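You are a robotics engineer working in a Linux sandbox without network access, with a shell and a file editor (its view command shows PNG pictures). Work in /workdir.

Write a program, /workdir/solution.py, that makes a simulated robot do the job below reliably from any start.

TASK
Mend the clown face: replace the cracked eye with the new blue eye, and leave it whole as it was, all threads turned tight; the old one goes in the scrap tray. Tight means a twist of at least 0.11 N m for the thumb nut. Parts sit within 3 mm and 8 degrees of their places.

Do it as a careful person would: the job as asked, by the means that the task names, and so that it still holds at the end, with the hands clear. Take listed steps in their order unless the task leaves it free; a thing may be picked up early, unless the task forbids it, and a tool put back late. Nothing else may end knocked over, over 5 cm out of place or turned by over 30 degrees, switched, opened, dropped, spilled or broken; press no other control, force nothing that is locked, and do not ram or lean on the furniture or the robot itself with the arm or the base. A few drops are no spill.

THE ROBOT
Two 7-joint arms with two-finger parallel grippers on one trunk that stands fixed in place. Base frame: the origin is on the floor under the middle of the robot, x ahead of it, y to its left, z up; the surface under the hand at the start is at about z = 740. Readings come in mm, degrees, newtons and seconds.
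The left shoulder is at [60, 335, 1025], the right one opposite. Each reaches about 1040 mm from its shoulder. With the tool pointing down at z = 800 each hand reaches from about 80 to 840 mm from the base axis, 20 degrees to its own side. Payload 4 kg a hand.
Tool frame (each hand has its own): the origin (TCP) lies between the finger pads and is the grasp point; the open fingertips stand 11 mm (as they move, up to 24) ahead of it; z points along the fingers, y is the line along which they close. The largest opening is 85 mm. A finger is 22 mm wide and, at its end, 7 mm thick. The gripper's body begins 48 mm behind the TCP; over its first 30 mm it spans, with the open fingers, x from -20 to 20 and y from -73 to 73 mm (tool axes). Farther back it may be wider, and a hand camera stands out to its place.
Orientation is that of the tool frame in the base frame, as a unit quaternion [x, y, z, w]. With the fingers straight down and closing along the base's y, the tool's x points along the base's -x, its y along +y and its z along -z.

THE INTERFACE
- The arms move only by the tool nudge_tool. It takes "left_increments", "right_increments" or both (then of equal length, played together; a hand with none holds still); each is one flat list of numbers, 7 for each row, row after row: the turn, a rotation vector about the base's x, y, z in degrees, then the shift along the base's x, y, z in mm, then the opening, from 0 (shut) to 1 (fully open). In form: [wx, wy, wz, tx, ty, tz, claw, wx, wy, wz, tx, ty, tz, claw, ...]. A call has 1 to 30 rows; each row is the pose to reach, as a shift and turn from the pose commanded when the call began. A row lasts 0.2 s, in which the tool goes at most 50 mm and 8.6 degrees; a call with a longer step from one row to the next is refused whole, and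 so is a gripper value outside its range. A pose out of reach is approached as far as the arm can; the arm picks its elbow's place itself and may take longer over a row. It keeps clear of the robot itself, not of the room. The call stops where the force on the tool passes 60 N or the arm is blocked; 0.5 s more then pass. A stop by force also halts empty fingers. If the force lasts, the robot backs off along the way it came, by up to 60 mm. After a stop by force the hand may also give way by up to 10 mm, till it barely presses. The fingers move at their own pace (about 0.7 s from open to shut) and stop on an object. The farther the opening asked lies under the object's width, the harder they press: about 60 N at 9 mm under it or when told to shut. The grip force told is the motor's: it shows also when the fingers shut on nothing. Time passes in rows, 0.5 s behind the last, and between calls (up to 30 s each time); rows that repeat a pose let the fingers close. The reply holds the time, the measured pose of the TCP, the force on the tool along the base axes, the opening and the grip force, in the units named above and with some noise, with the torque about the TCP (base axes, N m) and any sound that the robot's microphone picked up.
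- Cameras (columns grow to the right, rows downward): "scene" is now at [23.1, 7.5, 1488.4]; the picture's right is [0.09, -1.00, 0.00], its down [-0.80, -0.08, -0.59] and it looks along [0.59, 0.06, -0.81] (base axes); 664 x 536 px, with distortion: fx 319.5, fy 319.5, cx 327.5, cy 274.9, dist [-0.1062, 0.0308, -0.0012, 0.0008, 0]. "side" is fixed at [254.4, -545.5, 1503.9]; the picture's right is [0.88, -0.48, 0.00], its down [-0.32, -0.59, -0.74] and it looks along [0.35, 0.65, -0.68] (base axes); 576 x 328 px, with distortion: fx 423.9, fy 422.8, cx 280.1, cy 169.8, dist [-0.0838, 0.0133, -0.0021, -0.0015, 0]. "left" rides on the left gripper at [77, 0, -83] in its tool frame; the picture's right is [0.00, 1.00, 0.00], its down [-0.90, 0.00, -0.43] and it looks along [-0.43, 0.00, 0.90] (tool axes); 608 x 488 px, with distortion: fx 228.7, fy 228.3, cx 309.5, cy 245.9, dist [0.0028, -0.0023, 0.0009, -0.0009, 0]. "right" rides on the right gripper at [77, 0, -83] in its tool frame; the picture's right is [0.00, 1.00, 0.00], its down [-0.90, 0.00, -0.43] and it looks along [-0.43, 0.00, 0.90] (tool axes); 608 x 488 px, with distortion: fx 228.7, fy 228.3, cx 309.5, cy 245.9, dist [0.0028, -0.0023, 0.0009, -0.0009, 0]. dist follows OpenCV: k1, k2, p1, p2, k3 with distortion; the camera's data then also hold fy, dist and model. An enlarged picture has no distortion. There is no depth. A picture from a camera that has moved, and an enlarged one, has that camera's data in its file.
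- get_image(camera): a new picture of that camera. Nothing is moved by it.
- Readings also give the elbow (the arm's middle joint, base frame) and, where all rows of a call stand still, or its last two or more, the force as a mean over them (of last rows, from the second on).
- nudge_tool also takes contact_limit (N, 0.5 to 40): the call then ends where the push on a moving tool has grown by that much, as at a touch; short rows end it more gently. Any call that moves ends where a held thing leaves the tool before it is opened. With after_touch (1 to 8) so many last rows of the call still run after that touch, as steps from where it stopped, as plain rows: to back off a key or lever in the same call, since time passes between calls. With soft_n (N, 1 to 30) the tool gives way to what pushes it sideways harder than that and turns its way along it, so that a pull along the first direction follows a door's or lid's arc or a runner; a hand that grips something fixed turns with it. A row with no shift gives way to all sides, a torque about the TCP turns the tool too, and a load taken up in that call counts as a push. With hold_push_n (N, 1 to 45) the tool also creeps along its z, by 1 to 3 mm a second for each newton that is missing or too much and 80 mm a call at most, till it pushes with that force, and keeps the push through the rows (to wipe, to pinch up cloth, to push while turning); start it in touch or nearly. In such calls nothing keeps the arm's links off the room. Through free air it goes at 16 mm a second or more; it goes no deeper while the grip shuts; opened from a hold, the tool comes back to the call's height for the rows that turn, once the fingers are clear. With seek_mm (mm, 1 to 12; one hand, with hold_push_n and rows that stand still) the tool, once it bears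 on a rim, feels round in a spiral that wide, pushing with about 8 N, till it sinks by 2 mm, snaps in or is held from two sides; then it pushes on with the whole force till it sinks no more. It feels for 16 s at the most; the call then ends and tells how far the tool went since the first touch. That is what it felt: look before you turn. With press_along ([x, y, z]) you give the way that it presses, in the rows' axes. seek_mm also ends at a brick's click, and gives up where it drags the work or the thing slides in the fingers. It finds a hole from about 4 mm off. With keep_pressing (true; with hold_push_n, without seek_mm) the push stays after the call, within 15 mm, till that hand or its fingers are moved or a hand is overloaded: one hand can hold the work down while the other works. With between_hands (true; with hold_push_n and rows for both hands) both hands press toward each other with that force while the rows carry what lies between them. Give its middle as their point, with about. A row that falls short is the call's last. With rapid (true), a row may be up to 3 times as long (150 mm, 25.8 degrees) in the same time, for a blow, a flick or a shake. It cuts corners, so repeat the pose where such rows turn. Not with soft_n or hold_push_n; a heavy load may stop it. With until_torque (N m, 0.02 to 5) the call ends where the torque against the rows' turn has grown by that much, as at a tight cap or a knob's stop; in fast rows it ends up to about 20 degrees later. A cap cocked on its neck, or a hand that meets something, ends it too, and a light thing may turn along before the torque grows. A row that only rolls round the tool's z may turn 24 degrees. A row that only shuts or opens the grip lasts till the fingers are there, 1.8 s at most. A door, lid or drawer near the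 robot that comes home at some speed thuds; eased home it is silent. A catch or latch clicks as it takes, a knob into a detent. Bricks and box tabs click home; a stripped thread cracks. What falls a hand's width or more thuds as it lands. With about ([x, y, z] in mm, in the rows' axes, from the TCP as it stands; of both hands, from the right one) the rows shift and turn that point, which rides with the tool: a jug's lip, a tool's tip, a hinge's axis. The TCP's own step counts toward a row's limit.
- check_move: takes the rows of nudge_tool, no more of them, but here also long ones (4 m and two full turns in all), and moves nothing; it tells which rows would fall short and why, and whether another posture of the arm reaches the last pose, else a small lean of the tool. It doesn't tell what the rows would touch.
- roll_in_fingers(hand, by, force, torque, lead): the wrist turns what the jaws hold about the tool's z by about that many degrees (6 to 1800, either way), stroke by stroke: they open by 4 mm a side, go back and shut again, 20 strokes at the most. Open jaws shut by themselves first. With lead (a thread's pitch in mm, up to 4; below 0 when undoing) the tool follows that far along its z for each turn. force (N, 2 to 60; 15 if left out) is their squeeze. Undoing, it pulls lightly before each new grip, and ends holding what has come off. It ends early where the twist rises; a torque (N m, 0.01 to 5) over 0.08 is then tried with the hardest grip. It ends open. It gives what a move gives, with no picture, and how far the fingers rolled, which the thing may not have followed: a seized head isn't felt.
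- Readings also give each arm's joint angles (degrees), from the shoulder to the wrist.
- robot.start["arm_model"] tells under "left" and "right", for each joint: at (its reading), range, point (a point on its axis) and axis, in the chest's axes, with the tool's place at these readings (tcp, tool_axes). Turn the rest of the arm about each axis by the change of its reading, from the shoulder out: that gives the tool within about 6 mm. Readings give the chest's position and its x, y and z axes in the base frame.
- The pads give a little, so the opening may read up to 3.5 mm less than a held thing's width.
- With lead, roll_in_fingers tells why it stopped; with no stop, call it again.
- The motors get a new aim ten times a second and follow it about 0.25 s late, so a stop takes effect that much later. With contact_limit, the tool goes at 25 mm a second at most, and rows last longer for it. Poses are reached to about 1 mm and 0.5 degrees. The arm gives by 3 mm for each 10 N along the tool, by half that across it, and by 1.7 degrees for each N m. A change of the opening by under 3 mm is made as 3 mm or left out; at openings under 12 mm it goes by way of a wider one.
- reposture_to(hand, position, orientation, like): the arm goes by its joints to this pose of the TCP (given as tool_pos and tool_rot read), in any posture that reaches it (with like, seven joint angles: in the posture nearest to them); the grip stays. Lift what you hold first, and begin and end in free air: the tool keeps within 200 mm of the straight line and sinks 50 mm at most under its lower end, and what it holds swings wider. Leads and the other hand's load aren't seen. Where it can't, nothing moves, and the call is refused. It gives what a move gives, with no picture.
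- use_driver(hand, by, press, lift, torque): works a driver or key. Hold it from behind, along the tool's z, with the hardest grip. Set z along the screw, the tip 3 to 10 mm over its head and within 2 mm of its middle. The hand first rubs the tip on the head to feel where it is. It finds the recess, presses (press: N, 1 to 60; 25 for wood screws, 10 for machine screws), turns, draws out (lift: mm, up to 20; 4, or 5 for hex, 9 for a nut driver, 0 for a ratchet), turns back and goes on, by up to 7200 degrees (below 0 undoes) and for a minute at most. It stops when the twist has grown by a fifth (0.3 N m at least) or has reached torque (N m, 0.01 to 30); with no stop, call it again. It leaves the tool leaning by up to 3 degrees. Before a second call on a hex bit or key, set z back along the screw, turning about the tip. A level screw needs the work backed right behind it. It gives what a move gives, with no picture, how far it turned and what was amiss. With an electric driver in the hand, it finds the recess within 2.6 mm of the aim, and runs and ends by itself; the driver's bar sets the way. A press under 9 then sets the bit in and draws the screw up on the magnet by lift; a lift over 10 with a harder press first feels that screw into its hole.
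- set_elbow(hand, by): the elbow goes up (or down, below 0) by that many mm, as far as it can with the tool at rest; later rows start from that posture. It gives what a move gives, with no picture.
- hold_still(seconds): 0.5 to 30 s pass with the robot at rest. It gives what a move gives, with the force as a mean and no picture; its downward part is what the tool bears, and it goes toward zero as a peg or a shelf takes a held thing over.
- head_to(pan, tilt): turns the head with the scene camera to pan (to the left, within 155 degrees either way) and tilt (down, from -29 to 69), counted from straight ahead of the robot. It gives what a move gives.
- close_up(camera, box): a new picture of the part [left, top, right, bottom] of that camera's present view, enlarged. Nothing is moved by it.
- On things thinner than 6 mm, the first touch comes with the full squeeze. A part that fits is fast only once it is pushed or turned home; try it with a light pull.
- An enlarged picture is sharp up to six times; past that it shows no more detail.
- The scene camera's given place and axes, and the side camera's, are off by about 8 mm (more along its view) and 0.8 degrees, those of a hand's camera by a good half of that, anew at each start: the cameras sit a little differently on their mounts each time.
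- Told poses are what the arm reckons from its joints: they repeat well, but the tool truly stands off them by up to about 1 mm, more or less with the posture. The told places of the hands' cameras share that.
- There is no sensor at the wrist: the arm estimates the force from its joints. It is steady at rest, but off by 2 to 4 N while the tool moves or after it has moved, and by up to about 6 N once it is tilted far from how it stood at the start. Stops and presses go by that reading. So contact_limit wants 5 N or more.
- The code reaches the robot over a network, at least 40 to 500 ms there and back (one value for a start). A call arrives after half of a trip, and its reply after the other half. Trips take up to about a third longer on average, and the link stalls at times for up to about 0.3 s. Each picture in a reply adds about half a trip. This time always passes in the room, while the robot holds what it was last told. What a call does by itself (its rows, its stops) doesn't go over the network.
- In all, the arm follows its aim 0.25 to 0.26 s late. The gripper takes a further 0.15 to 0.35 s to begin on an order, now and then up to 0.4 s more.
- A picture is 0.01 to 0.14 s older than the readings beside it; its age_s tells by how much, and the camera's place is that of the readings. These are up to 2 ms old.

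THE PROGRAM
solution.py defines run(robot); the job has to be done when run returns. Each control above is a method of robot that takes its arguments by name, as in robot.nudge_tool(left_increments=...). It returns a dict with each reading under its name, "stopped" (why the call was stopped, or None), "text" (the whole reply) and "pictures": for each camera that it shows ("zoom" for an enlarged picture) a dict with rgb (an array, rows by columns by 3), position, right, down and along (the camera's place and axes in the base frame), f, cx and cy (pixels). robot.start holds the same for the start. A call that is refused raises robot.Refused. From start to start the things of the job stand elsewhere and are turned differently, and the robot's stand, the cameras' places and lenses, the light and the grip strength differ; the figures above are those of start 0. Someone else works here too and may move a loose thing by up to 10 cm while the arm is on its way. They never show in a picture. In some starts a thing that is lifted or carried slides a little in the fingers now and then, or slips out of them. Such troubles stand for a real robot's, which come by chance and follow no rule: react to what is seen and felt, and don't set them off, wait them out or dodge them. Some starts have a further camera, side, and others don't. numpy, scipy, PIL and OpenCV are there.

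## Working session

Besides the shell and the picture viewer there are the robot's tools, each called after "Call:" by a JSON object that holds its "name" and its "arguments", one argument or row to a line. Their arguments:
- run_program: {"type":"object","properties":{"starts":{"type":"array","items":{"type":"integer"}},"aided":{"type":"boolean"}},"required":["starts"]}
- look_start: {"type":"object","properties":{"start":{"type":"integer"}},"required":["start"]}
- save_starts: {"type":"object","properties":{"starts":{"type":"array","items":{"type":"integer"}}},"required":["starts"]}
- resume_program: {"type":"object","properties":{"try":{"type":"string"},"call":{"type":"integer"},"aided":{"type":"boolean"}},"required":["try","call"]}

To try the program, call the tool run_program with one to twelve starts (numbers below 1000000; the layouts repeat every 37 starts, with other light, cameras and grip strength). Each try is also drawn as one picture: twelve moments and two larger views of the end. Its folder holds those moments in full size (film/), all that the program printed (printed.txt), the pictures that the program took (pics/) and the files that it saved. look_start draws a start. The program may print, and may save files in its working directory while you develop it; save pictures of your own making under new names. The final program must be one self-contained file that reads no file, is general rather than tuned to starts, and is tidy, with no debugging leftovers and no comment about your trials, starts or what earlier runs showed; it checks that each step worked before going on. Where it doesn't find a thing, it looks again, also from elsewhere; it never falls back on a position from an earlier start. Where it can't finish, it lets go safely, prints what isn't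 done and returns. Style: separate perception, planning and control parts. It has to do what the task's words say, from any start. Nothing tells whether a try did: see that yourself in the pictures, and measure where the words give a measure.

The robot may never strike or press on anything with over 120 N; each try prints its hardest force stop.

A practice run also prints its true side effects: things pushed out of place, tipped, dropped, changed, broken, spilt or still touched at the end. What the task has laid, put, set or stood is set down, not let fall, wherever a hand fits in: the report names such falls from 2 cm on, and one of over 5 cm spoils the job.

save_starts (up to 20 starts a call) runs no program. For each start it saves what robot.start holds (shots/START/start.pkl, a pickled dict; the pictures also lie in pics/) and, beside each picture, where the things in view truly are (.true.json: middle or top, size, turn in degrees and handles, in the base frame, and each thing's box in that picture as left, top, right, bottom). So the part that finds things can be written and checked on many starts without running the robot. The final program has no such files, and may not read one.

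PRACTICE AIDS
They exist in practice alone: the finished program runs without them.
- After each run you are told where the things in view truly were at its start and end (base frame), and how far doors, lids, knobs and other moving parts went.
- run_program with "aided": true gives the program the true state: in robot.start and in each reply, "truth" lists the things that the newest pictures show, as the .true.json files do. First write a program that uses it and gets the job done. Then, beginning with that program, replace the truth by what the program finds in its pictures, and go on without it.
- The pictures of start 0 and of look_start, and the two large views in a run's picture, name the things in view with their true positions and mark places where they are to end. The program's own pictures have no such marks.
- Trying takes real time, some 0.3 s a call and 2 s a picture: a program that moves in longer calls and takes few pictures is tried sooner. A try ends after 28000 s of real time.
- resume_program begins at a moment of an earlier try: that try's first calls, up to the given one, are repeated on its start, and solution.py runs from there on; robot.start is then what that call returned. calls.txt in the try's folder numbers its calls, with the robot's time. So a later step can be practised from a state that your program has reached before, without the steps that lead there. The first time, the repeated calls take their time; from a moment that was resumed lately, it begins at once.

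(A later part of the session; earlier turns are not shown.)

View /workdir/m0.png

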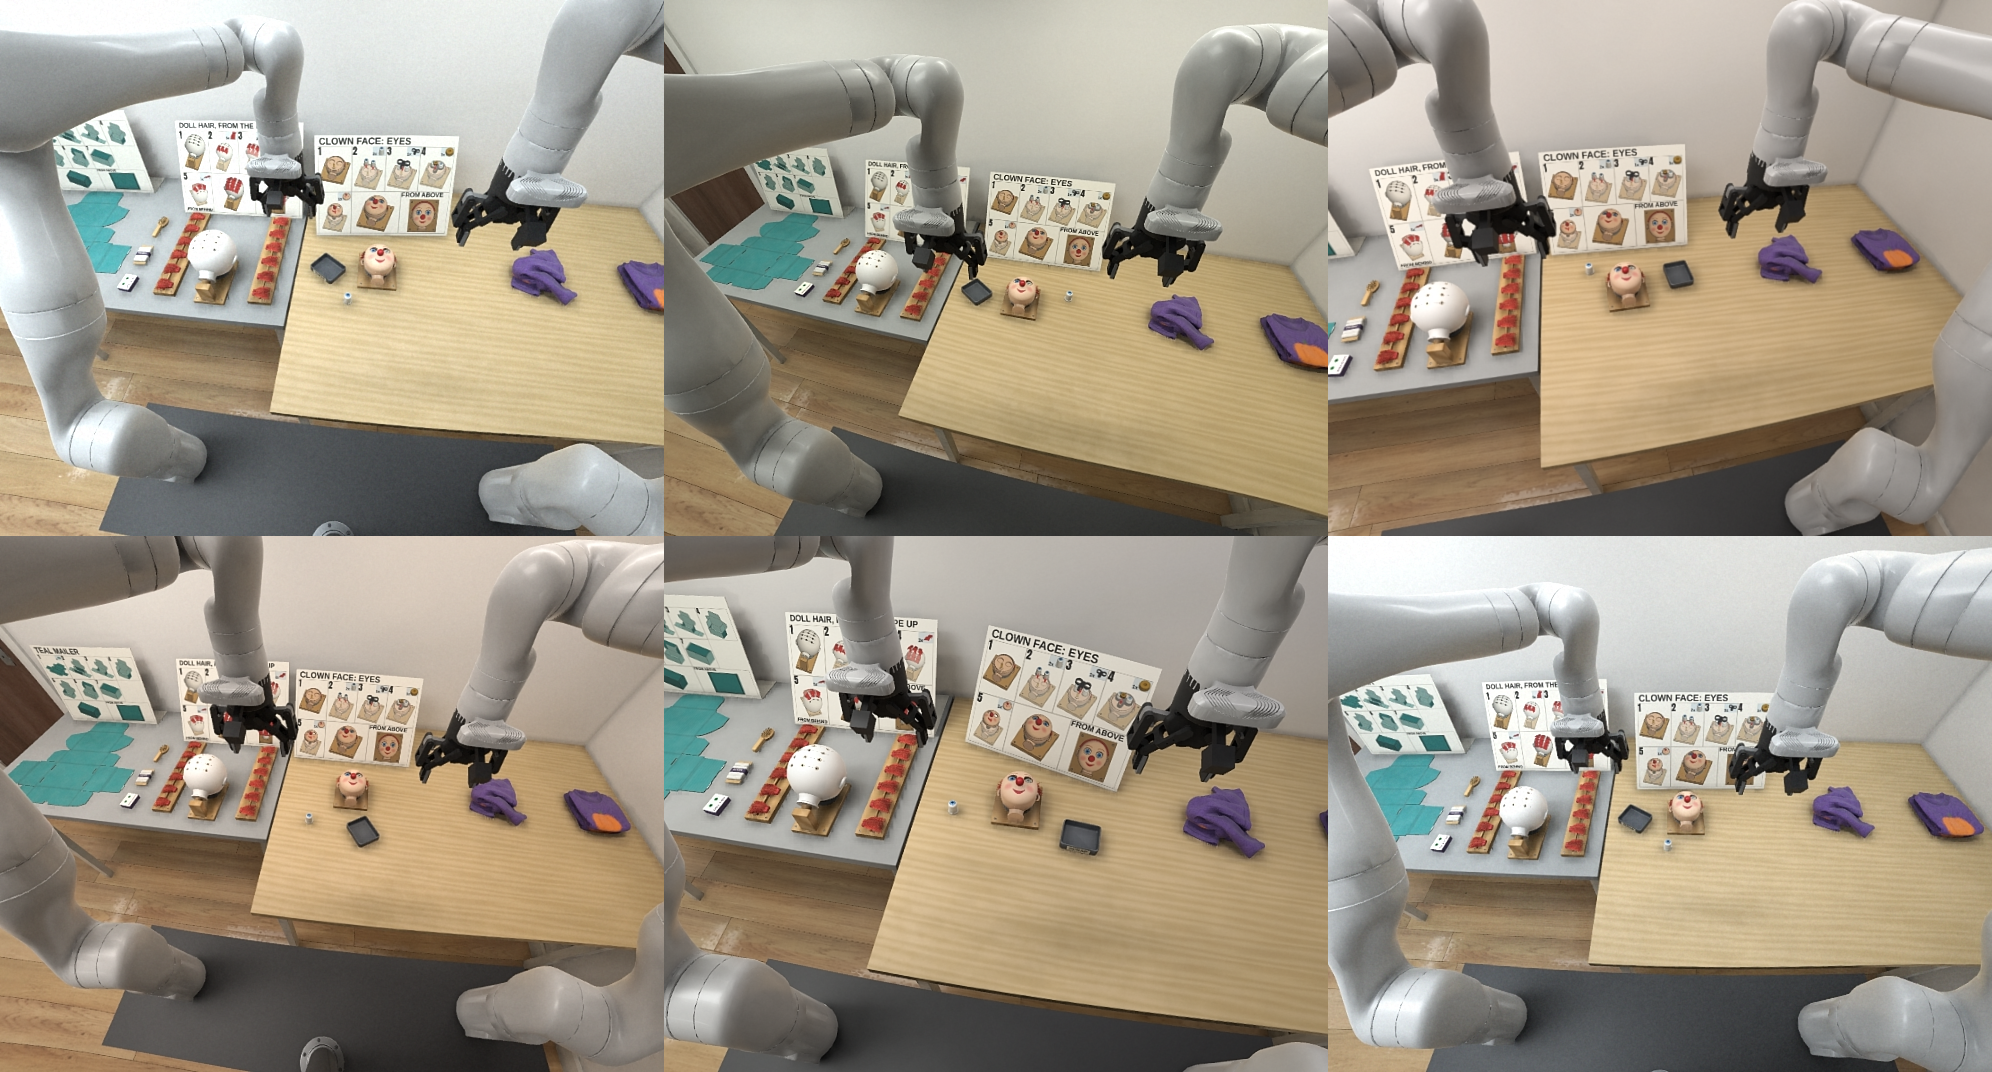

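View /workdir/m1.png

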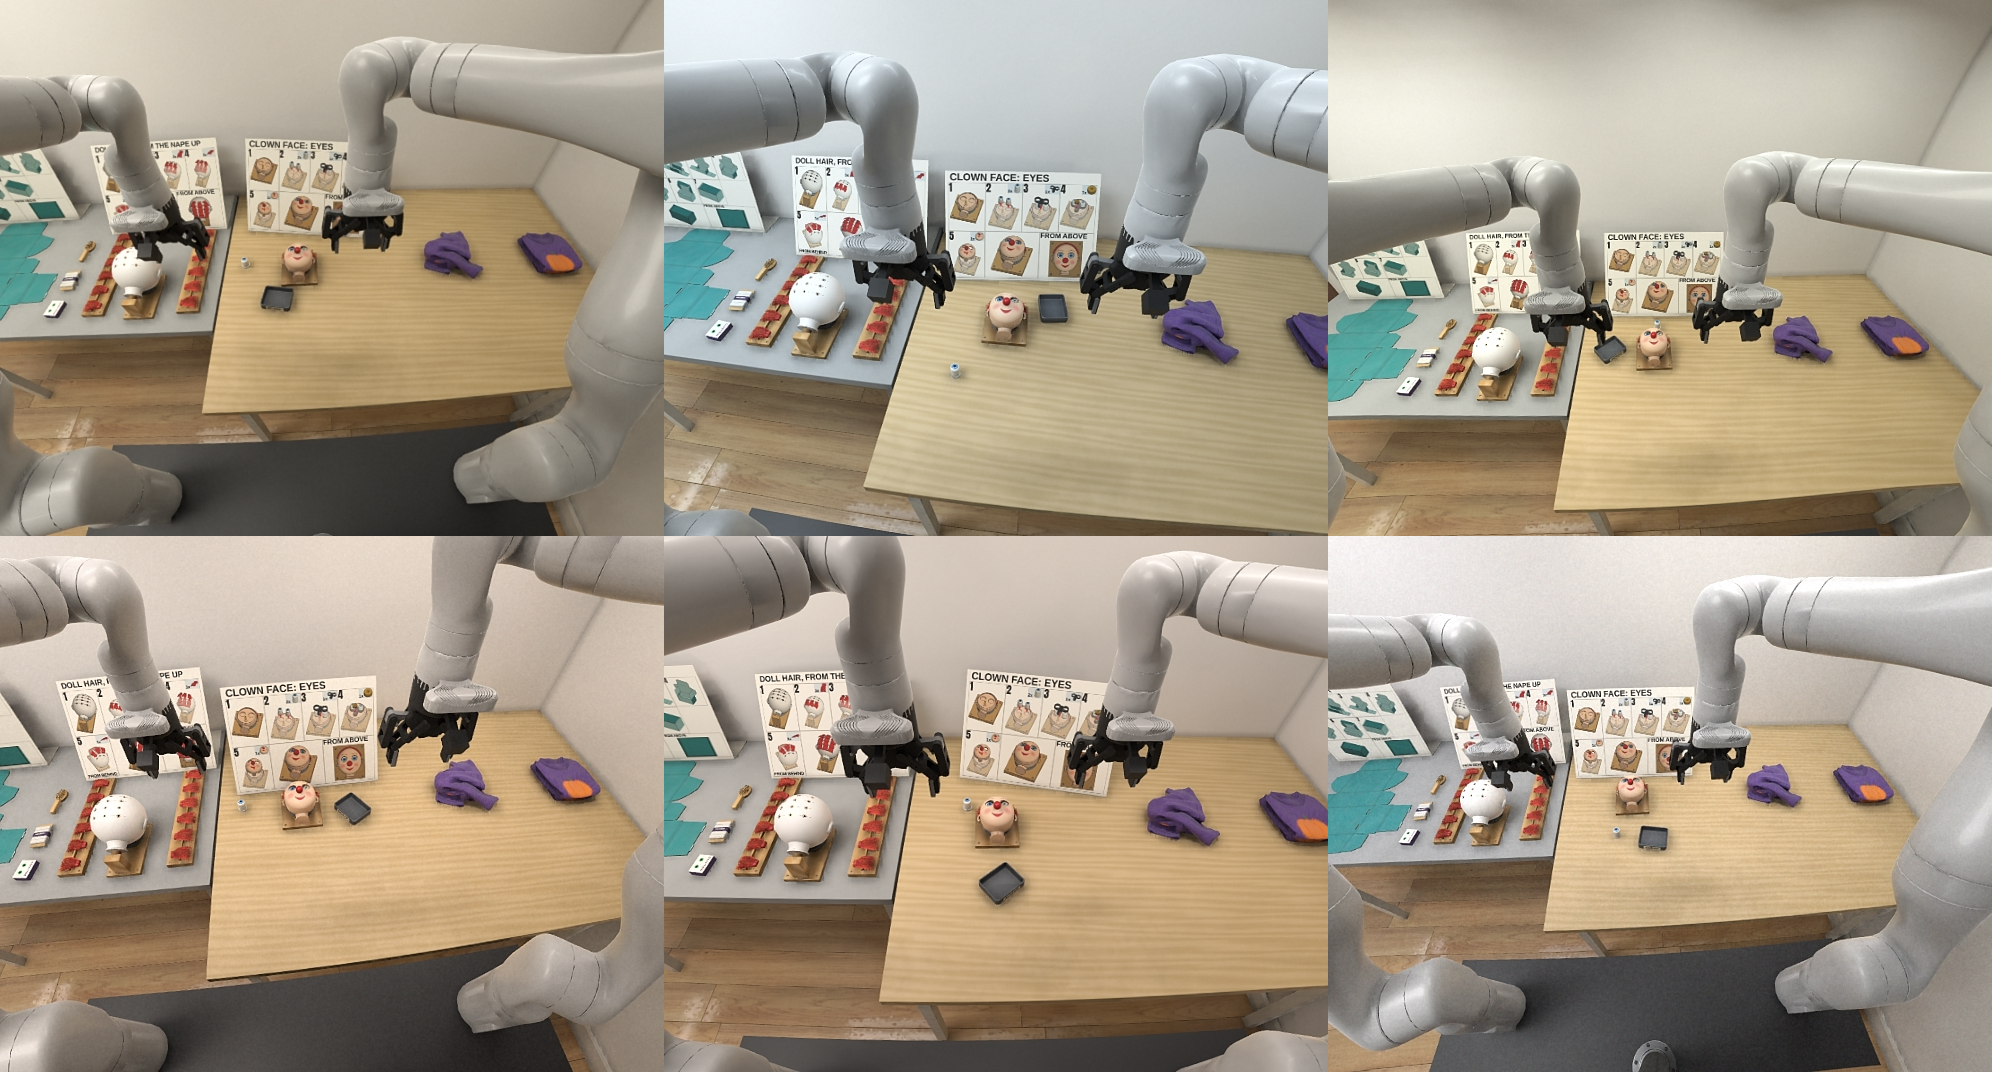

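```bash
cd /workdir; cat > solution.py <<'E'
import numpy as np
def run(robot):
    r=robot.close_up(camera='scene',box=[310,130,390,195]); print(r['text']); print({k:{a:(b.shape if a=='rgb' else b) for a,b in v.items()} for k,v in r['pictures'].items()})
    robot.close_up(camera='scene',box=[380,130,465,195])
    robot.close_up(camera='scene',box=[310,180,390,245])
    robot.close_up(camera='scene',box=[380,180,465,245])
    robot.close_up(camera='scene',box=[345,235,415,300])
    robot.close_up(camera='scene',box=[305,245,375,310])
    robot.close_up(camera='side',box=[280,200,360,290])
    robot.close_up(camera='side',box=[410,130,530,230])
    robot.close_up(camera='side',box=[340,90,460,190])
    robot.close_up(camera='left',box=[140,205,240,295])
    r=robot.nudge_tool(left_increments=[0,0,0,0,0,10,1]); print(r['text']); print(r.keys(), r['pictures'].keys())
E
```

```text
(no output)
```

Call:
{"name": "run_program", "arguments": {
  "starts": [0],
  "aided": true
}}

```text
start 0: the program ran to its end; ended at 3 s after 11 calls; force stops 0; side effects: none; picture: runs/002_start0/film.png
truly, at the start (base frame, mm): blue eye middle [614.0, -47.0, 804.0], turned -90.0 degrees; blue eye middle [492.0, 14.0, 757.0], turned 76.0 degrees; face plate middle [605.0, -65.0, 818.0], turned -90.0 degrees; cracked eye middle [614.0, -83.0, 804.0], turned -90.0 degrees; mend scrap top [593.0, 78.0, 744.0], turned -128.0 degrees; pinned hair strip middle [541.0, 254.0, 756.0], turned 0.0 degrees; pinned hair strip middle [485.0, 254.0, 756.0], turned 0.0 degrees; pinned hair strip middle [597.0, 254.0, 756.0], turned 0.0 degrees; scrap tray middle [593.0, 78.0, 751.0], turned -128.0 degrees; pinned hair strip middle [653.0, 254.0, 756.0], turned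 0.0 degrees; pinned hair strip middle [709.0, 254.0, 756.0], turned 0.0 degrees; pinned hair strip middle [765.0, 254.0, 756.0], turned 0.0 degrees; leaflet middle [843.0, -70.0, 873.0], turned -84.0 degrees
truly, at the end (base frame, mm): blue eye middle [614.0, -47.0, 804.0], turned -90.0 degrees; blue eye middle [492.0, 14.0, 757.0], turned 76.0 degrees; eye clamp middle [602.0, -65.0, 798.0], turned -90.0 degrees; face plate middle [605.0, -65.0, 818.0], turned -90.0 degrees; cracked eye middle [614.0, -83.0, 804.0], turned -90.0 degrees; mend scrap top [593.0, 78.0, 744.0], turned -128.0 degrees; pinned hair strip middle [541.0, 254.0, 756.0], turned 0.0 degrees; pinned hair strip middle [485.0, 254.0, 756.0], turned 0.0 degrees; pinned hair strip middle [597.0, 254.0, 756.0], turned 0.0 degrees; scrap tray middle [593.0, 78.0, 751.0], turned -128.0 degrees; pinned hair strip middle [653.0, 254.0, 756.0], turned 0.0 degrees; pinned hair strip middle [709.0, 254.0, 756.0], turned 0.0 degrees; pinned hair strip middle [765.0, 254.0, 756.0], turned 0.0 degrees; leaflet middle [843.0, -70.0, 873.0], turned -84.0 degrees
7.89 times; it has an f, cx and cy of its own
{'zoom': {'position': array([  23.1,    7.5, 1488.4]), 'right': array([ 0.0941, -0.9956,  0.    ]), 'down': array([-0.8041, -0.076 , -0.5896]), 'along': array([ 0.587 ,  0.0555, -0.8077]), 'f': 2519.8, 'cx': 150.4, 'cy': 1169.8, 'age_s': 0.044, 'rgb': (536, 664, 3)}}
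time: 2.7
left_tool_pos: [523.2, 148.4, 1043.2]
left_tool_rot: [0.001, 1.0, 0.0, 0.002]
left_ft_force: [0.7, 2.5, -1.8]
left_ft_torque: [-0.3, 0.17, -0.05]
left_opening: 85.3
left_grip_force: 0.2
left_joint angles: [1.7, 30.2, -34.4, 71.9, 16.8, 82.7, 145.6]
left_elbow: [269.1, 330.1, 1390.2]
right_tool_pos: [405.8, -216.0, 1108.4]
right_tool_rot: [-0.001, 1.0, 0.0, 0.001]
right_ft_force: [-0.3, -0.2, 0.2]
right_ft_torque: [0.03, -0.05, -0.01]
right_opening: 85.3
right_grip_force: 0.0
right_joint angles: [-35.7, 19.6, -74.7, 86.1, 18.9, 88.6, 141.5]
right_elbow: [164.0, -417.0, 1423.1]
left joints allow a turn about the tool's z of: [60.0, -360.0]
chest position: [0.1, -0.1, 1024.8]
chest axes: [[1.0, 0.0, 0.0], [0.0, 1.0, 0.0], [0.0, 0.0, 1.0]]
head pan, tilt: [5.4, 53.9]
dict_keys(['stopped', 'text', 'time', 'left_tool_pos', 'left_tool_rot', 'left_ft_force', 'left_ft_torque', 'left_opening', 'left_grip_force', 'left_joint angles', 'left_elbow', 'right_tool_pos', 'right_tool_rot', 'right_ft_force', 'right_ft_torque', 'right_opening', 'right_grip_force', 'right_joint angles', 'right_elbow', "left joints allow a turn about the tool's z of", 'chest position', 'chest axes', 'head pan, tilt', 'truth', 'pictures']) dict_keys([])
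```

```bash
cd /workdir; ls -R runs/002_start0; cat runs/002_start0/calls.txt; cat > mont.py <<'E'
import sys
from PIL import Image
out=sys.argv[1]; n=int(sys.argv[2]); sc=float(sys.argv[3])
ims=[Image.open(f).convert('RGB') for f in sys.argv[4:]]
ims=[i.resize((int(i.width*sc),int(i.height*sc)),Image.LANCZOS) if sc!=1 else i for i in ims]
W=max(i.width for i in ims);H=max(i.height for i in ims)
o=Image.new('RGB',(W*n,H*((len(ims)+n-1)//n)))
for i,im in enumerate(ims): o.paste(im,((i%n)*W,(i//n)*H))
o.save(out)
E
P=$(ls runs/002_start0/pics/*zoom*.png); python3 mont.py m0.png 2 1 $(echo $P | cut -d' ' -f1-4); python3 mont.py m1.png 3 1 $(echo $P | cut -d' ' -f5-10)
```

```text
runs/002_start0:
calls.txt
film
film.png
pics
printed.txt
solution.py

runs/002_start0/film:
00_0s.png
01_0s.png
02_0s.png
03_0s.png
04_0s.png
05_0s.png
06_3s.png
07_3s.png
08_3s.png
09_3s.png
10_3s.png
11_3s.png

runs/002_start0/pics:
000_left.json
000_left.png
000_right.json
000_right.png
000_scene.json
000_scene.png
000_side.json
000_side.png
001_zoom.json
001_zoom.png
002_zoom.json
002_zoom.png
003_zoom.json
003_zoom.png
004_zoom.json
004_zoom.png
005_zoom.json
005_zoom.png
006_zoom.json
006_zoom.png
007_zoom.json
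007_zoom.png
008_zoom.json
008_zoom.png
009_zoom.json
009_zoom.png
010_zoom.json
010_zoom.png
1 0.1 s close_up
2 0.3 s close_up
3 0.5 s close_up
4 0.7 s close_up
5 0.9 s close_up
6 1.1 s close_up
7 1.3 s close_up
8 1.5 s close_up
9 1.7 s close_up
10 1.8 s close_up
11 2.7 s nudge_tool
```

View /workdir/m0.png

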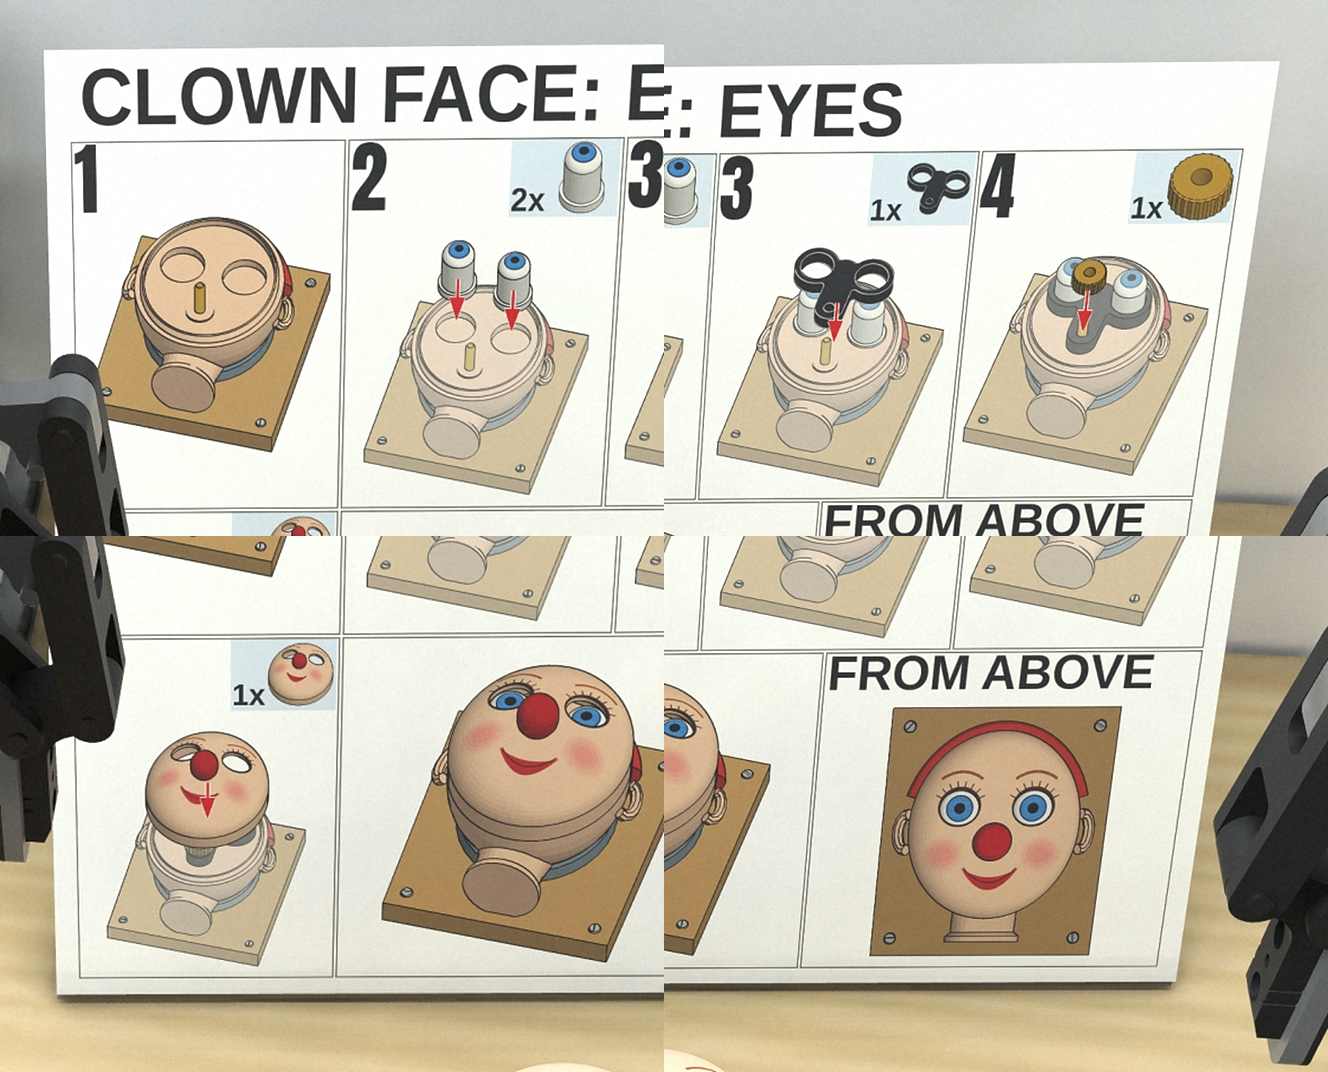

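View /workdir/m1.png

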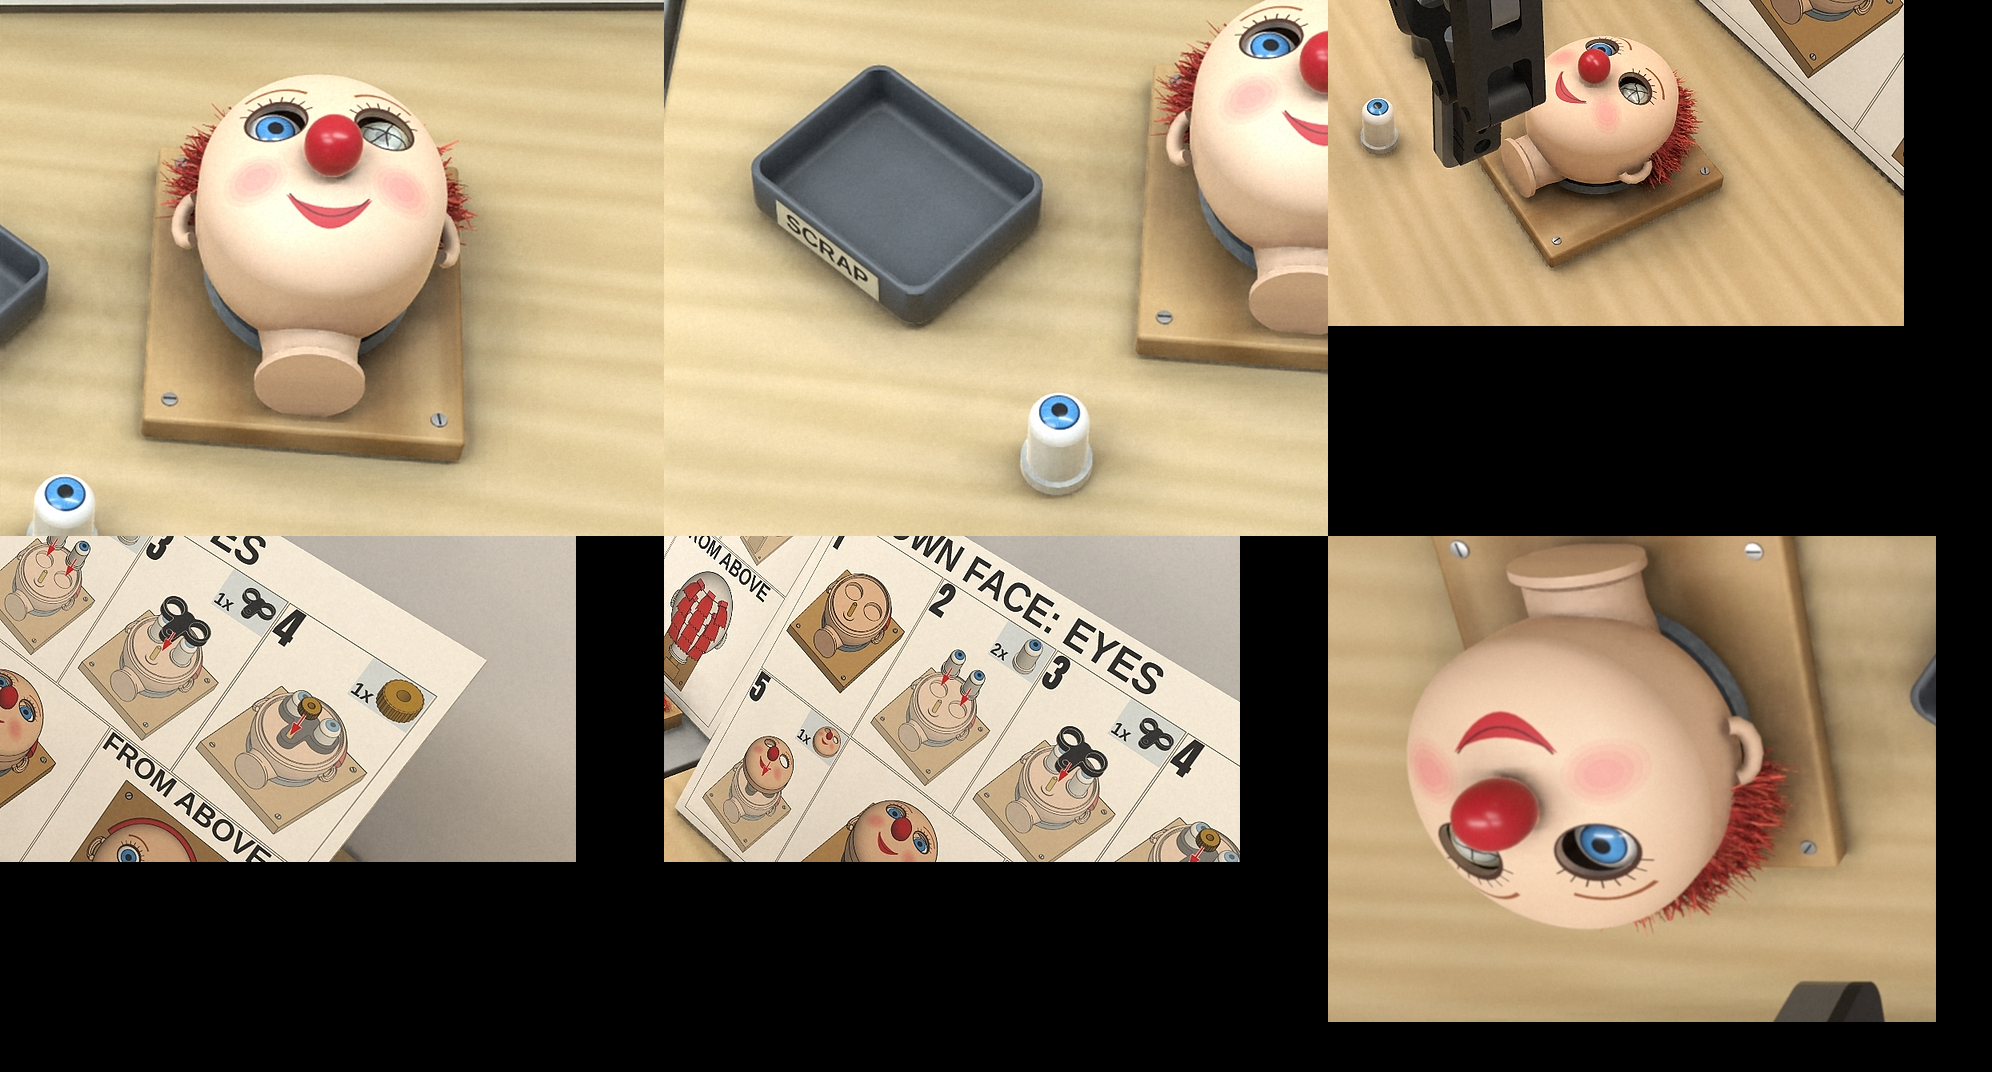

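```bash
mkdir -p /workdir/dev; cd /workdir; cat > dev/base.py <<'E'
import numpy as np, json, pickle
from scipy.spatial.transform import Rotation as Rot
DOWN=np.diag([-1.,1.,-1.])
def down(yaw=0.,pitch=0.,roll=0.):
    return Rot.from_euler('z',yaw,degrees=True).as_matrix()@Rot.from_euler('y',pitch,degrees=True).as_matrix()@Rot.from_euler('x',roll,degrees=True).as_matrix()@DOWN
class Arm:
    def __init__(s,robot,side):
        s.robot=robot;s.side=side;s.r=robot.start;s.claw=min(1,s.r[side+'_opening']/85.);s.n=0
    def get(s,k): return s.r[s.side+'_'+k]
    @property
    def pos(s): return np.array(s.get('tool_pos'))
    @property
    def R(s): return Rot.from_quat(s.get('tool_rot')).as_matrix()
    def show(s,tag=''):
        e=Rot.from_matrix(s.R@DOWN).as_euler('xyz',degrees=True).round(1)
        print(f"[{s.r['time']:.1f}] {tag} p={s.pos} e={e} F={s.get('ft_force')} T={s.get('ft_torque')} open={s.get('opening')} g={s.get('grip_force')} stop={s.r['stopped']}")
        for l in s.r['text'].split('\n'):
            if not l.startswith(('time','left_','right_','chest','head pan')) and 'joints allow' not in l: print('     >',l)
    def rows(s,rows,**k):
        s.r=s.robot.nudge_tool(**{s.side+'_increments':[float(v) for r in rows for v in r]},**k); return s.r
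    def move(s,p=None,R=None,mm=None,step=40.,tag='',hold=0,**k):
        if mm is not None: s.claw=mm/85.
        d=np.zeros(3) if p is None else np.array(p,float)-s.pos
        w=np.zeros(3) if R is None else Rot.from_matrix(R@s.R.T).as_rotvec(degrees=True)
        n=int(max(1,np.ceil(np.linalg.norm(d)/step),np.ceil(np.linalg.norm(w)/8.)))
        s.rows([[*(w*i/n),*(d*i/n),s.claw] for i in list(range(1,n+1))+[n]*hold],**k)
        s.show(tag); return s.r
    def by(s,d,**k): return s.move(s.pos+np.array(d,float),**k)
    def grip(s,mm,tag='grip'):
        s.claw=mm/85.; s.rows([[0]*6+[s.claw]]*2); s.show(tag)
    def call(s,name,**k):
        s.r=getattr(s.robot,name)(**k); s.show(name); return s.r
    def pic(s,cam=None):
        r=s.robot.get_image(camera=cam or s.side); s.truth=r.get('truth'); s.last=r['pictures'][cam or s.side]; return s.last
    def cam(s):
        R=s.R; return dict(position=s.pos+R@[77,0,-83],right=R@[0,1,0],down=R@[-.902,0,-.431],along=R@[-.431,0,.902])
    def zoom(s,P,half,cam=None):
        c=s.cam() if cam is None else s.robot.start['pictures'][cam]
        k=s.robot.start['pictures'][cam or s.side]
        d=np.array(P)-c['position']; z=d@c['along']; u=k['cx']+k['f']*(d@c['right'])/z; v=k['cy']+k['f']*(d@c['down'])/z
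        h=k['f']*half/z; H,W=k['rgb'].shape[:2]; w=h*W/H
        box=[int(max(0,u-w)),int(max(0,v-h)),int(min(W,u+w)),int(min(H,v+h))]
        r=s.robot.close_up(camera=cam or s.side,box=box); s.truth=r.get('truth'); return r['pictures']['zoom']
    def tell(s,*names):
        for t in s.truth or []:
            if 'hair' not in t['name'] and 'leaflet' not in t['name'] and (not names or t['name'] in names): print('      T',{k:v for k,v in t.items() if k!='box'})
E
cat > dev/x.py <<'E'
def run(robot):
    a=Arm(robot,'right'); l=Arm(robot,'left')
    l.move([450,330,1050])
    H=np.array([605.,-65,0])
    a.move([600,-65,960],down())
    a.pic(); a.zoom(H+[0,0,820],70); a.tell()
    a.move([600,-65,900],down())
    a.pic(); a.zoom(H+[0,0,820],60)
    a.move([670,-65,900],down())
    a.zoom(H+[0,0,820],60)
    a.move([600,-65,900],down(),mm=40)
    a.pic()
    a.grip(0); a.pic(); a.grip(18); a.pic()
E
cat dev/base.py dev/x.py > solution.py
```

```text
(no output)
```

Call:
{"name": "run_program", "arguments": {
  "starts": [0],
  "aided": true
}}

```text
start 0: the program ran to its end; ended at 14 s after 15 calls; force stops 0; side effects: none; picture: runs/003_start0/film.png
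truly, at the start (base frame, mm): blue eye middle [614.0, -47.0, 804.0], turned -90.0 degrees; blue eye middle [492.0, 14.0, 757.0], turned 76.0 degrees; face plate middle [605.0, -65.0, 818.0], turned -90.0 degrees; cracked eye middle [614.0, -83.0, 804.0], turned -90.0 degrees; mend scrap top [593.0, 78.0, 744.0], turned -128.0 degrees; pinned hair strip middle [541.0, 254.0, 756.0], turned 0.0 degrees; pinned hair strip middle [485.0, 254.0, 756.0], turned 0.0 degrees; pinned hair strip middle [597.0, 254.0, 756.0], turned 0.0 degrees; scrap tray middle [593.0, 78.0, 751.0], turned -128.0 degrees; pinned hair strip middle [653.0, 254.0, 756.0], turned 0.0 degrees; pinned hair strip middle [709.0, 254.0, 756.0], turned 0.0 degrees; pinned hair strip middle [765.0, 254.0, 756.0], turned 0.0 degrees; leaflet middle [843.0, -70.0, 873.0], turned -84.0 degrees
truly, at the end (base frame, mm): blue eye middle [614.0, -47.0, 804.0], turned -90.0 degrees; blue eye middle [492.0, 14.0, 757.0], turned 76.0 degrees; face plate middle [605.0, -65.0, 818.0], turned -90.0 degrees; cracked eye middle [614.0, -83.0, 804.0], turned -90.0 degrees; mend scrap top [593.0, 78.0, 744.0], turned -128.0 degrees; scrap tray middle [593.0, 78.0, 751.0], turned -128.0 degrees; leaflet middle [843.0, -70.0, 873.0], turned -84.0 degrees; pinned hair strip middle [485.0, 254.0, 756.0], turned 0.0 degrees; pinned hair strip middle [541.0, 254.0, 756.0], turned 0.0 degrees; pinned hair strip middle [597.0, 254.0, 756.0], turned 0.0 degrees; pinned hair strip middle [653.0, 254.0, 756.0], turned 0.0 degrees; pinned hair strip middle [709.0, 254.0, 756.0], turned 0.0 degrees; pinned hair strip middle [765.0, 254.0, 756.0], turned 0.0 degrees
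[2.4]  p=[ 451.   329.1 1049.4] e=[ 0.1  0.  -0.1] F=[0.3, 0.1, 0.7] T=[-0.05, 0.01, -0.02] open=85.3 g=0.2 stop=None
[5.3]  p=[599.7 -65.4 961.1] e=[-0.  -0.1  0.1] F=[0.4, 0.0, 0.6] T=[0.12, 0.0, -0.19] open=85.3 g=0.1 stop=None
      T {'name': 'blue eye', 'centre': [614.0, -47.0, 804.0], 'size': [24.0, 24.0, 35.0], 'yaw': -90.0, 'tilt': 0, 'foot_top_z': [787.0, 822.0]}
      T {'name': 'blue eye', 'centre': [492.0, 14.0, 757.0], 'size': [24.0, 24.0, 35.0], 'yaw': 76.0, 'tilt': 0, 'foot_top_z': [740.0, 775.0]}
      T {'name': 'face plate', 'centre': [605.0, -65.0, 818.0], 'size': [84.0, 94.0, 52.0], 'yaw': -90.0, 'tilt': 0, 'foot_top_z': [792.0, 844.0]}
      T {'name': 'cracked eye', 'centre': [614.0, -83.0, 804.0], 'size': [24.0, 24.0, 35.0], 'yaw': -90.0, 'tilt': 0, 'foot_top_z': [787.0, 822.0]}
      T {'name': 'mend scrap', 'top': [593.0, 78.0, 744.0], 'size': [79.0, 64.0], 'yaw': -128.0}
      T {'name': 'scrap tray', 'centre': [593.0, 78.0, 751.0], 'size': [85.0, 70.0, 22.0], 'yaw': -128.0, 'tilt': 0, 'foot_top_z': [740.0, 762.0]}
[7.5]  p=[600.5 -65.3 898.3] e=[-0.  -0.1  0.1] F=[-1.4, -0.8, 0.3] T=[0.16, -0.24, -0.07] open=85.3 g=0.1 stop=None
[8.9]  p=[669.2 -64.8 900. ] e=[-0.   0.6 -0.3] F=[-0.5, 0.5, -0.7] T=[-0.09, -0.05, -0.05] open=85.3 g=0.0 stop=None
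[10.7]  p=[600.5 -65.3 900.2] e=[-0.1 -0.2  0.1] F=[0.1, 0.2, -0.1] T=[0.12, 0.0, 0.07] open=40.0 g=0.1 stop=None
[12.4] grip p=[600.5 -65.2 900.1] e=[-0.2 -0.2  0.1] F=[0.0, 0.3, 0.1] T=[0.11, -0.01, 0.07] open=0.0 g=47.8 stop=None
[14.1] grip p=[600.6 -65.2 900.1] e=[-0.2 -0.2  0.1] F=[-0.2, 0.3, 0.1] T=[0.1, -0.03, 0.07] open=18.0 g=0.1 stop=None
```

```bash
cd /workdir; ls runs/003_start0/pics/*.png; python3 mont.py m0.png 3 1 $(ls runs/003_start0/pics/*.png | tail -n +5)
```

```text
runs/003_start0/pics/000_left.png
runs/003_start0/pics/000_right.png
runs/003_start0/pics/000_scene.png
runs/003_start0/pics/000_side.png
runs/003_start0/pics/004_right.png
runs/003_start0/pics/005_zoom.png
runs/003_start0/pics/007_right.png
runs/003_start0/pics/008_zoom.png
runs/003_start0/pics/010_zoom.png
runs/003_start0/pics/013_right.png
runs/003_start0/pics/015_right.png
runs/003_start0/pics/017_right.png
```

View /workdir/m0.png

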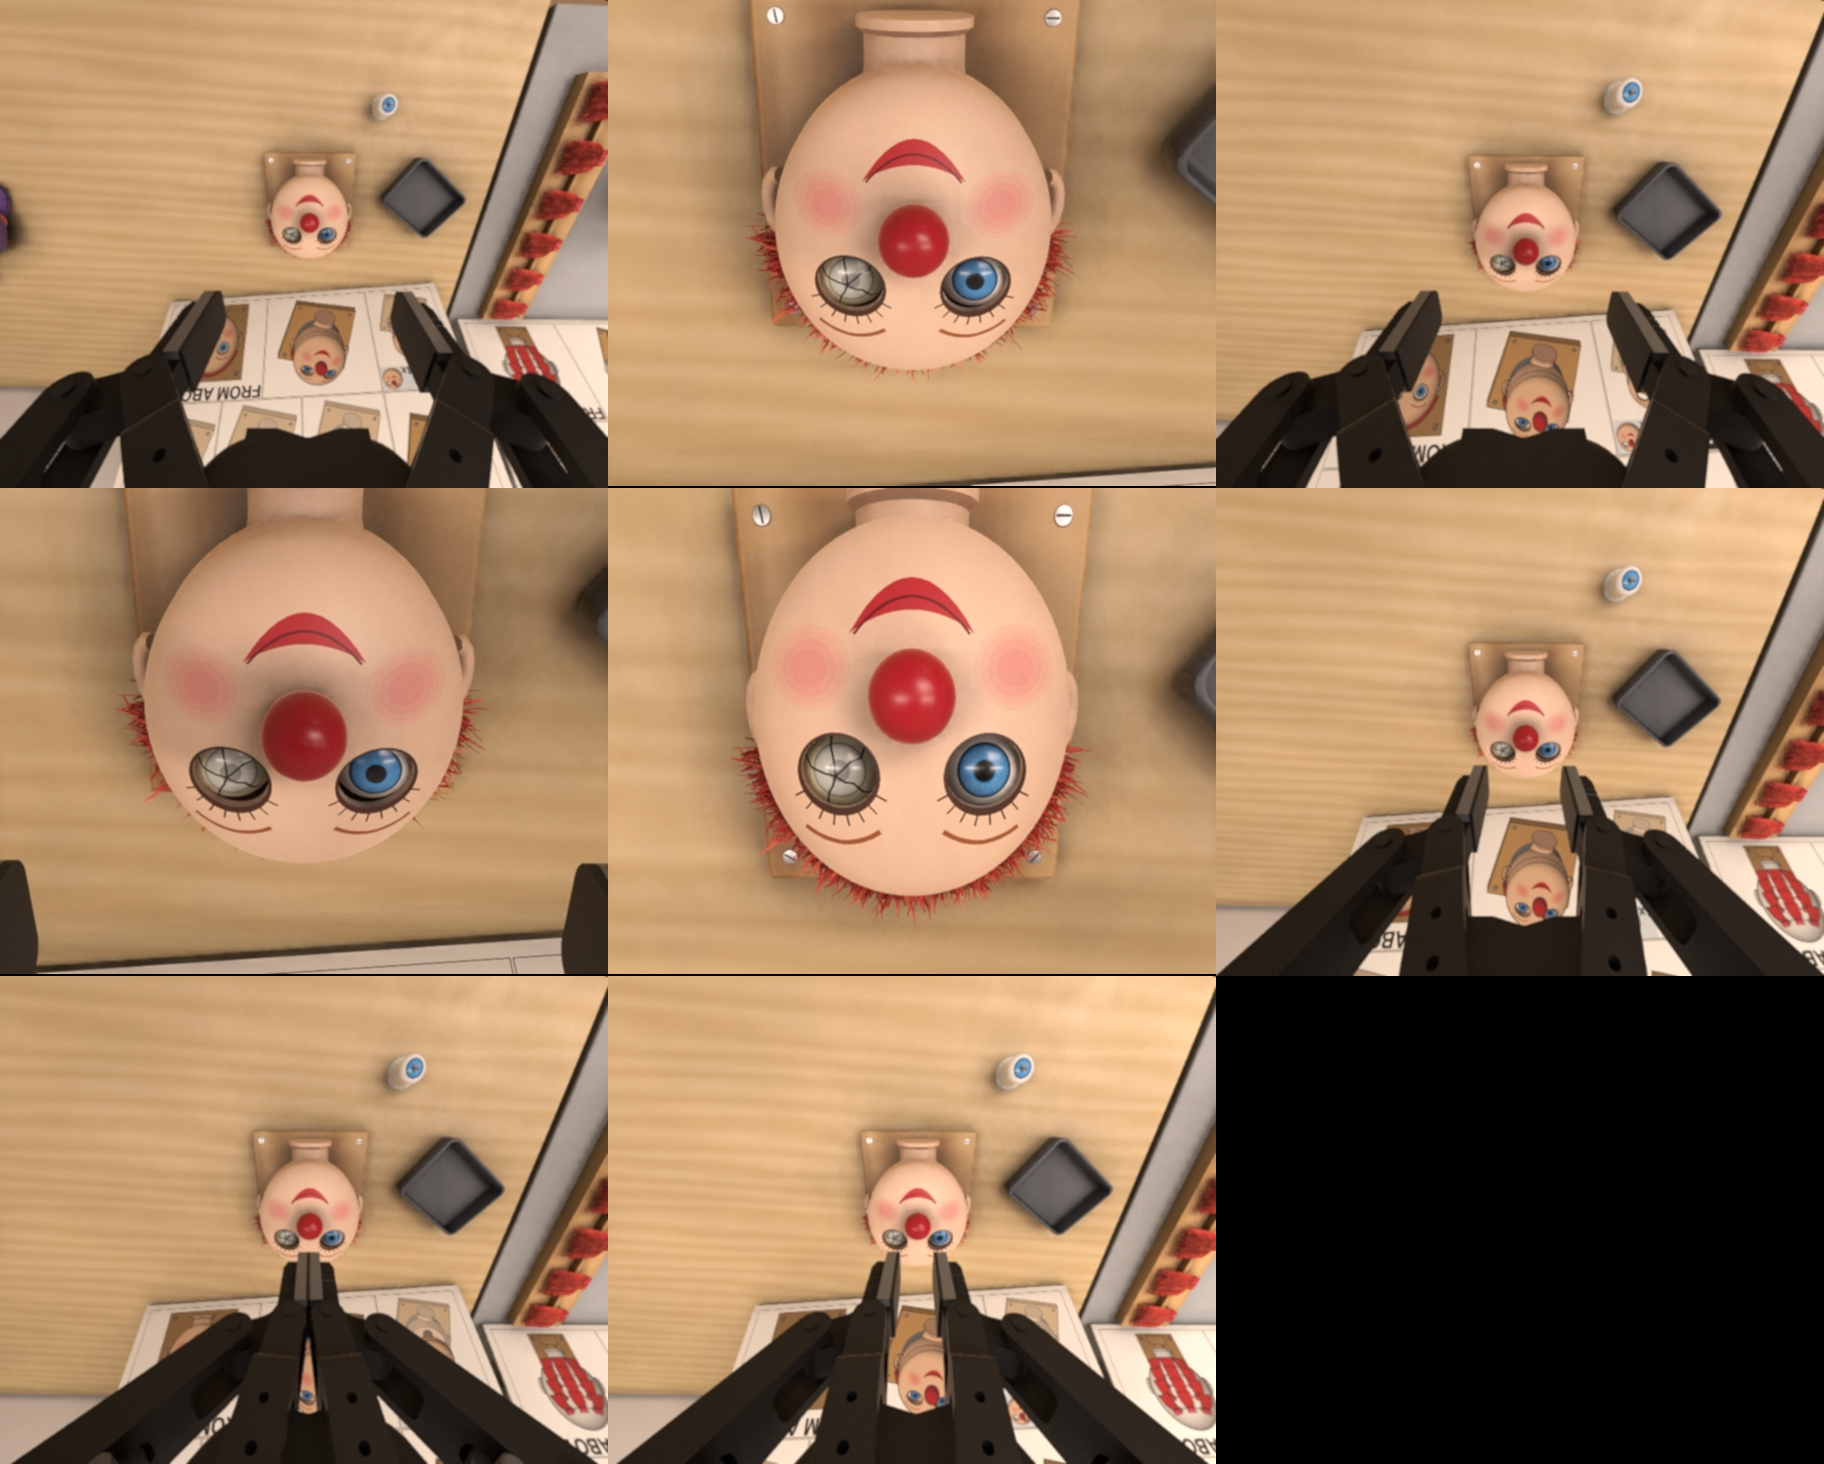

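```bash
cd /workdir; cat > dev/vis.py <<'E'
import json,numpy as np,cv2
def load(f):
    f=f.replace('.png','').replace('.json','')
    d=json.load(open(f+'.json')); d={k:(np.array(v) if isinstance(v,list) else v) for k,v in d.items()}
    d['rgb']=cv2.imread(f+'.png')[:,:,::-1].copy(); return d
def ray(p,u,v):
    d=p['along']+p['right']*(u-p['cx'])/p['f']+p['down']*(v-p['cy'])/p.get('fy',p['f']); return d/np.linalg.norm(d)
def onz(p,u,v,z):
    d=ray(p,u,v); return p['position']+d*(z-p['position'][2])/d[2]
def tri(obs):
    A=np.zeros((3,3));b=np.zeros(3)
    for p,u,v in obs:
        d=ray(p,u,v);M=np.eye(3)-np.outer(d,d);A+=M;b+=M@p['position']
    return np.linalg.solve(A,b)
E
python3 - <<'E'
import sys; sys.path.insert(0,'dev')
from vis import *
obs=[];obs2=[]
for n in ('005','008','010'):
    p=load(f'runs/003_start0/pics/{n}_zoom'); print({k:v for k,v in p.items() if k!='rgb'},p['rgb'].shape)
    im=p['rgb'].astype(float); m=((im[...,0]>2.2*im[...,1])).astype(np.uint8)
    m=cv2.morphologyEx(m,cv2.MORPH_CLOSE,np.ones((9,9)));m=cv2.morphologyEx(m,cv2.MORPH_OPEN,np.ones((25,25)))
    cs,_=cv2.findContours(m,cv2.RETR_EXTERNAL,cv2.CHAIN_APPROX_NONE); c=max(cs,key=cv2.contourArea); e=cv2.fitEllipse(c); print(e); obs.append((p,*e[0]))
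    m=(im[...,2]>1.3*im[...,0]).astype(np.uint8);cs,_=cv2.findContours(m,cv2.RETR_EXTERNAL,cv2.CHAIN_APPROX_NONE); c=cv2.convexHull(np.vstack(cs)); e2=cv2.fitEllipse(c); print(e2); obs2.append((p,*e2[0]))
P=tri(obs);print(P,tri(obs2), e[1][0]/p['f']*((P-p['position'])@p['along']))
E
```

```text
{'position': array([ 523.9,  -66.4, 1044.1]), 'right': array([ 2.0e-04,  1.0e+00, -1.7e-03]), 'down': array([9.023e-01, 5.000e-04, 4.311e-01]), 'along': array([ 0.4311, -0.0016, -0.9023]), 'f': 821.8, 'cx': 305.4, 'cy': 324.1, 'age_s': 0.033} (486, 608, 3)
((305.09124755859375, 241.12387084960938), (67.02130126953125, 67.51387786865234), 19.893516540527344)
((366.22882080078125, 279.3352355957031), (39.15911102294922, 43.77390670776367), 79.27172088623047)
{'position': array([525.1, -66.4, 981.8]), 'right': array([ 2.0e-04,  1.0e+00, -1.6e-03]), 'down': array([9.026e-01, 5.000e-04, 4.305e-01]), 'along': array([ 0.4305, -0.0015, -0.9026]), 'f': 730.5, 'cx': 303.5, 'cy': 230.3, 'age_s': 0.048} (486, 608, 3)
((303.7848205566406, 248.51409912109375), (81.60039520263672, 83.99652862548828), 6.4359259605407715)
((375.2475891113281, 283.6819152832031), (40.38203811645508, 51.62183380126953), 80.89415740966797)
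{'position': array([594.8, -65.1, 983.9]), 'right': array([ 0.0074,  1.    , -0.002 ]), 'down': array([ 0.9059, -0.0058,  0.4233]), 'along': array([ 0.4233, -0.005 , -0.906 ]), 'f': 618.8, 'cx': 305.9, 'cy': 480.7, 'age_s': 0.043} (486, 608, 3)
((299.8801574707031, 210.11557006835938), (74.78155517578125, 93.52763366699219), 163.03663635253906)
((375.3682556152344, 281.36212158203125), (50.450462341308594, 53.667930603027344), 23.75261688232422)
[598.40128985 -66.71986884 837.26115251] [615.02732946 -48.78790538 823.75948216] 16.240615502474483
```

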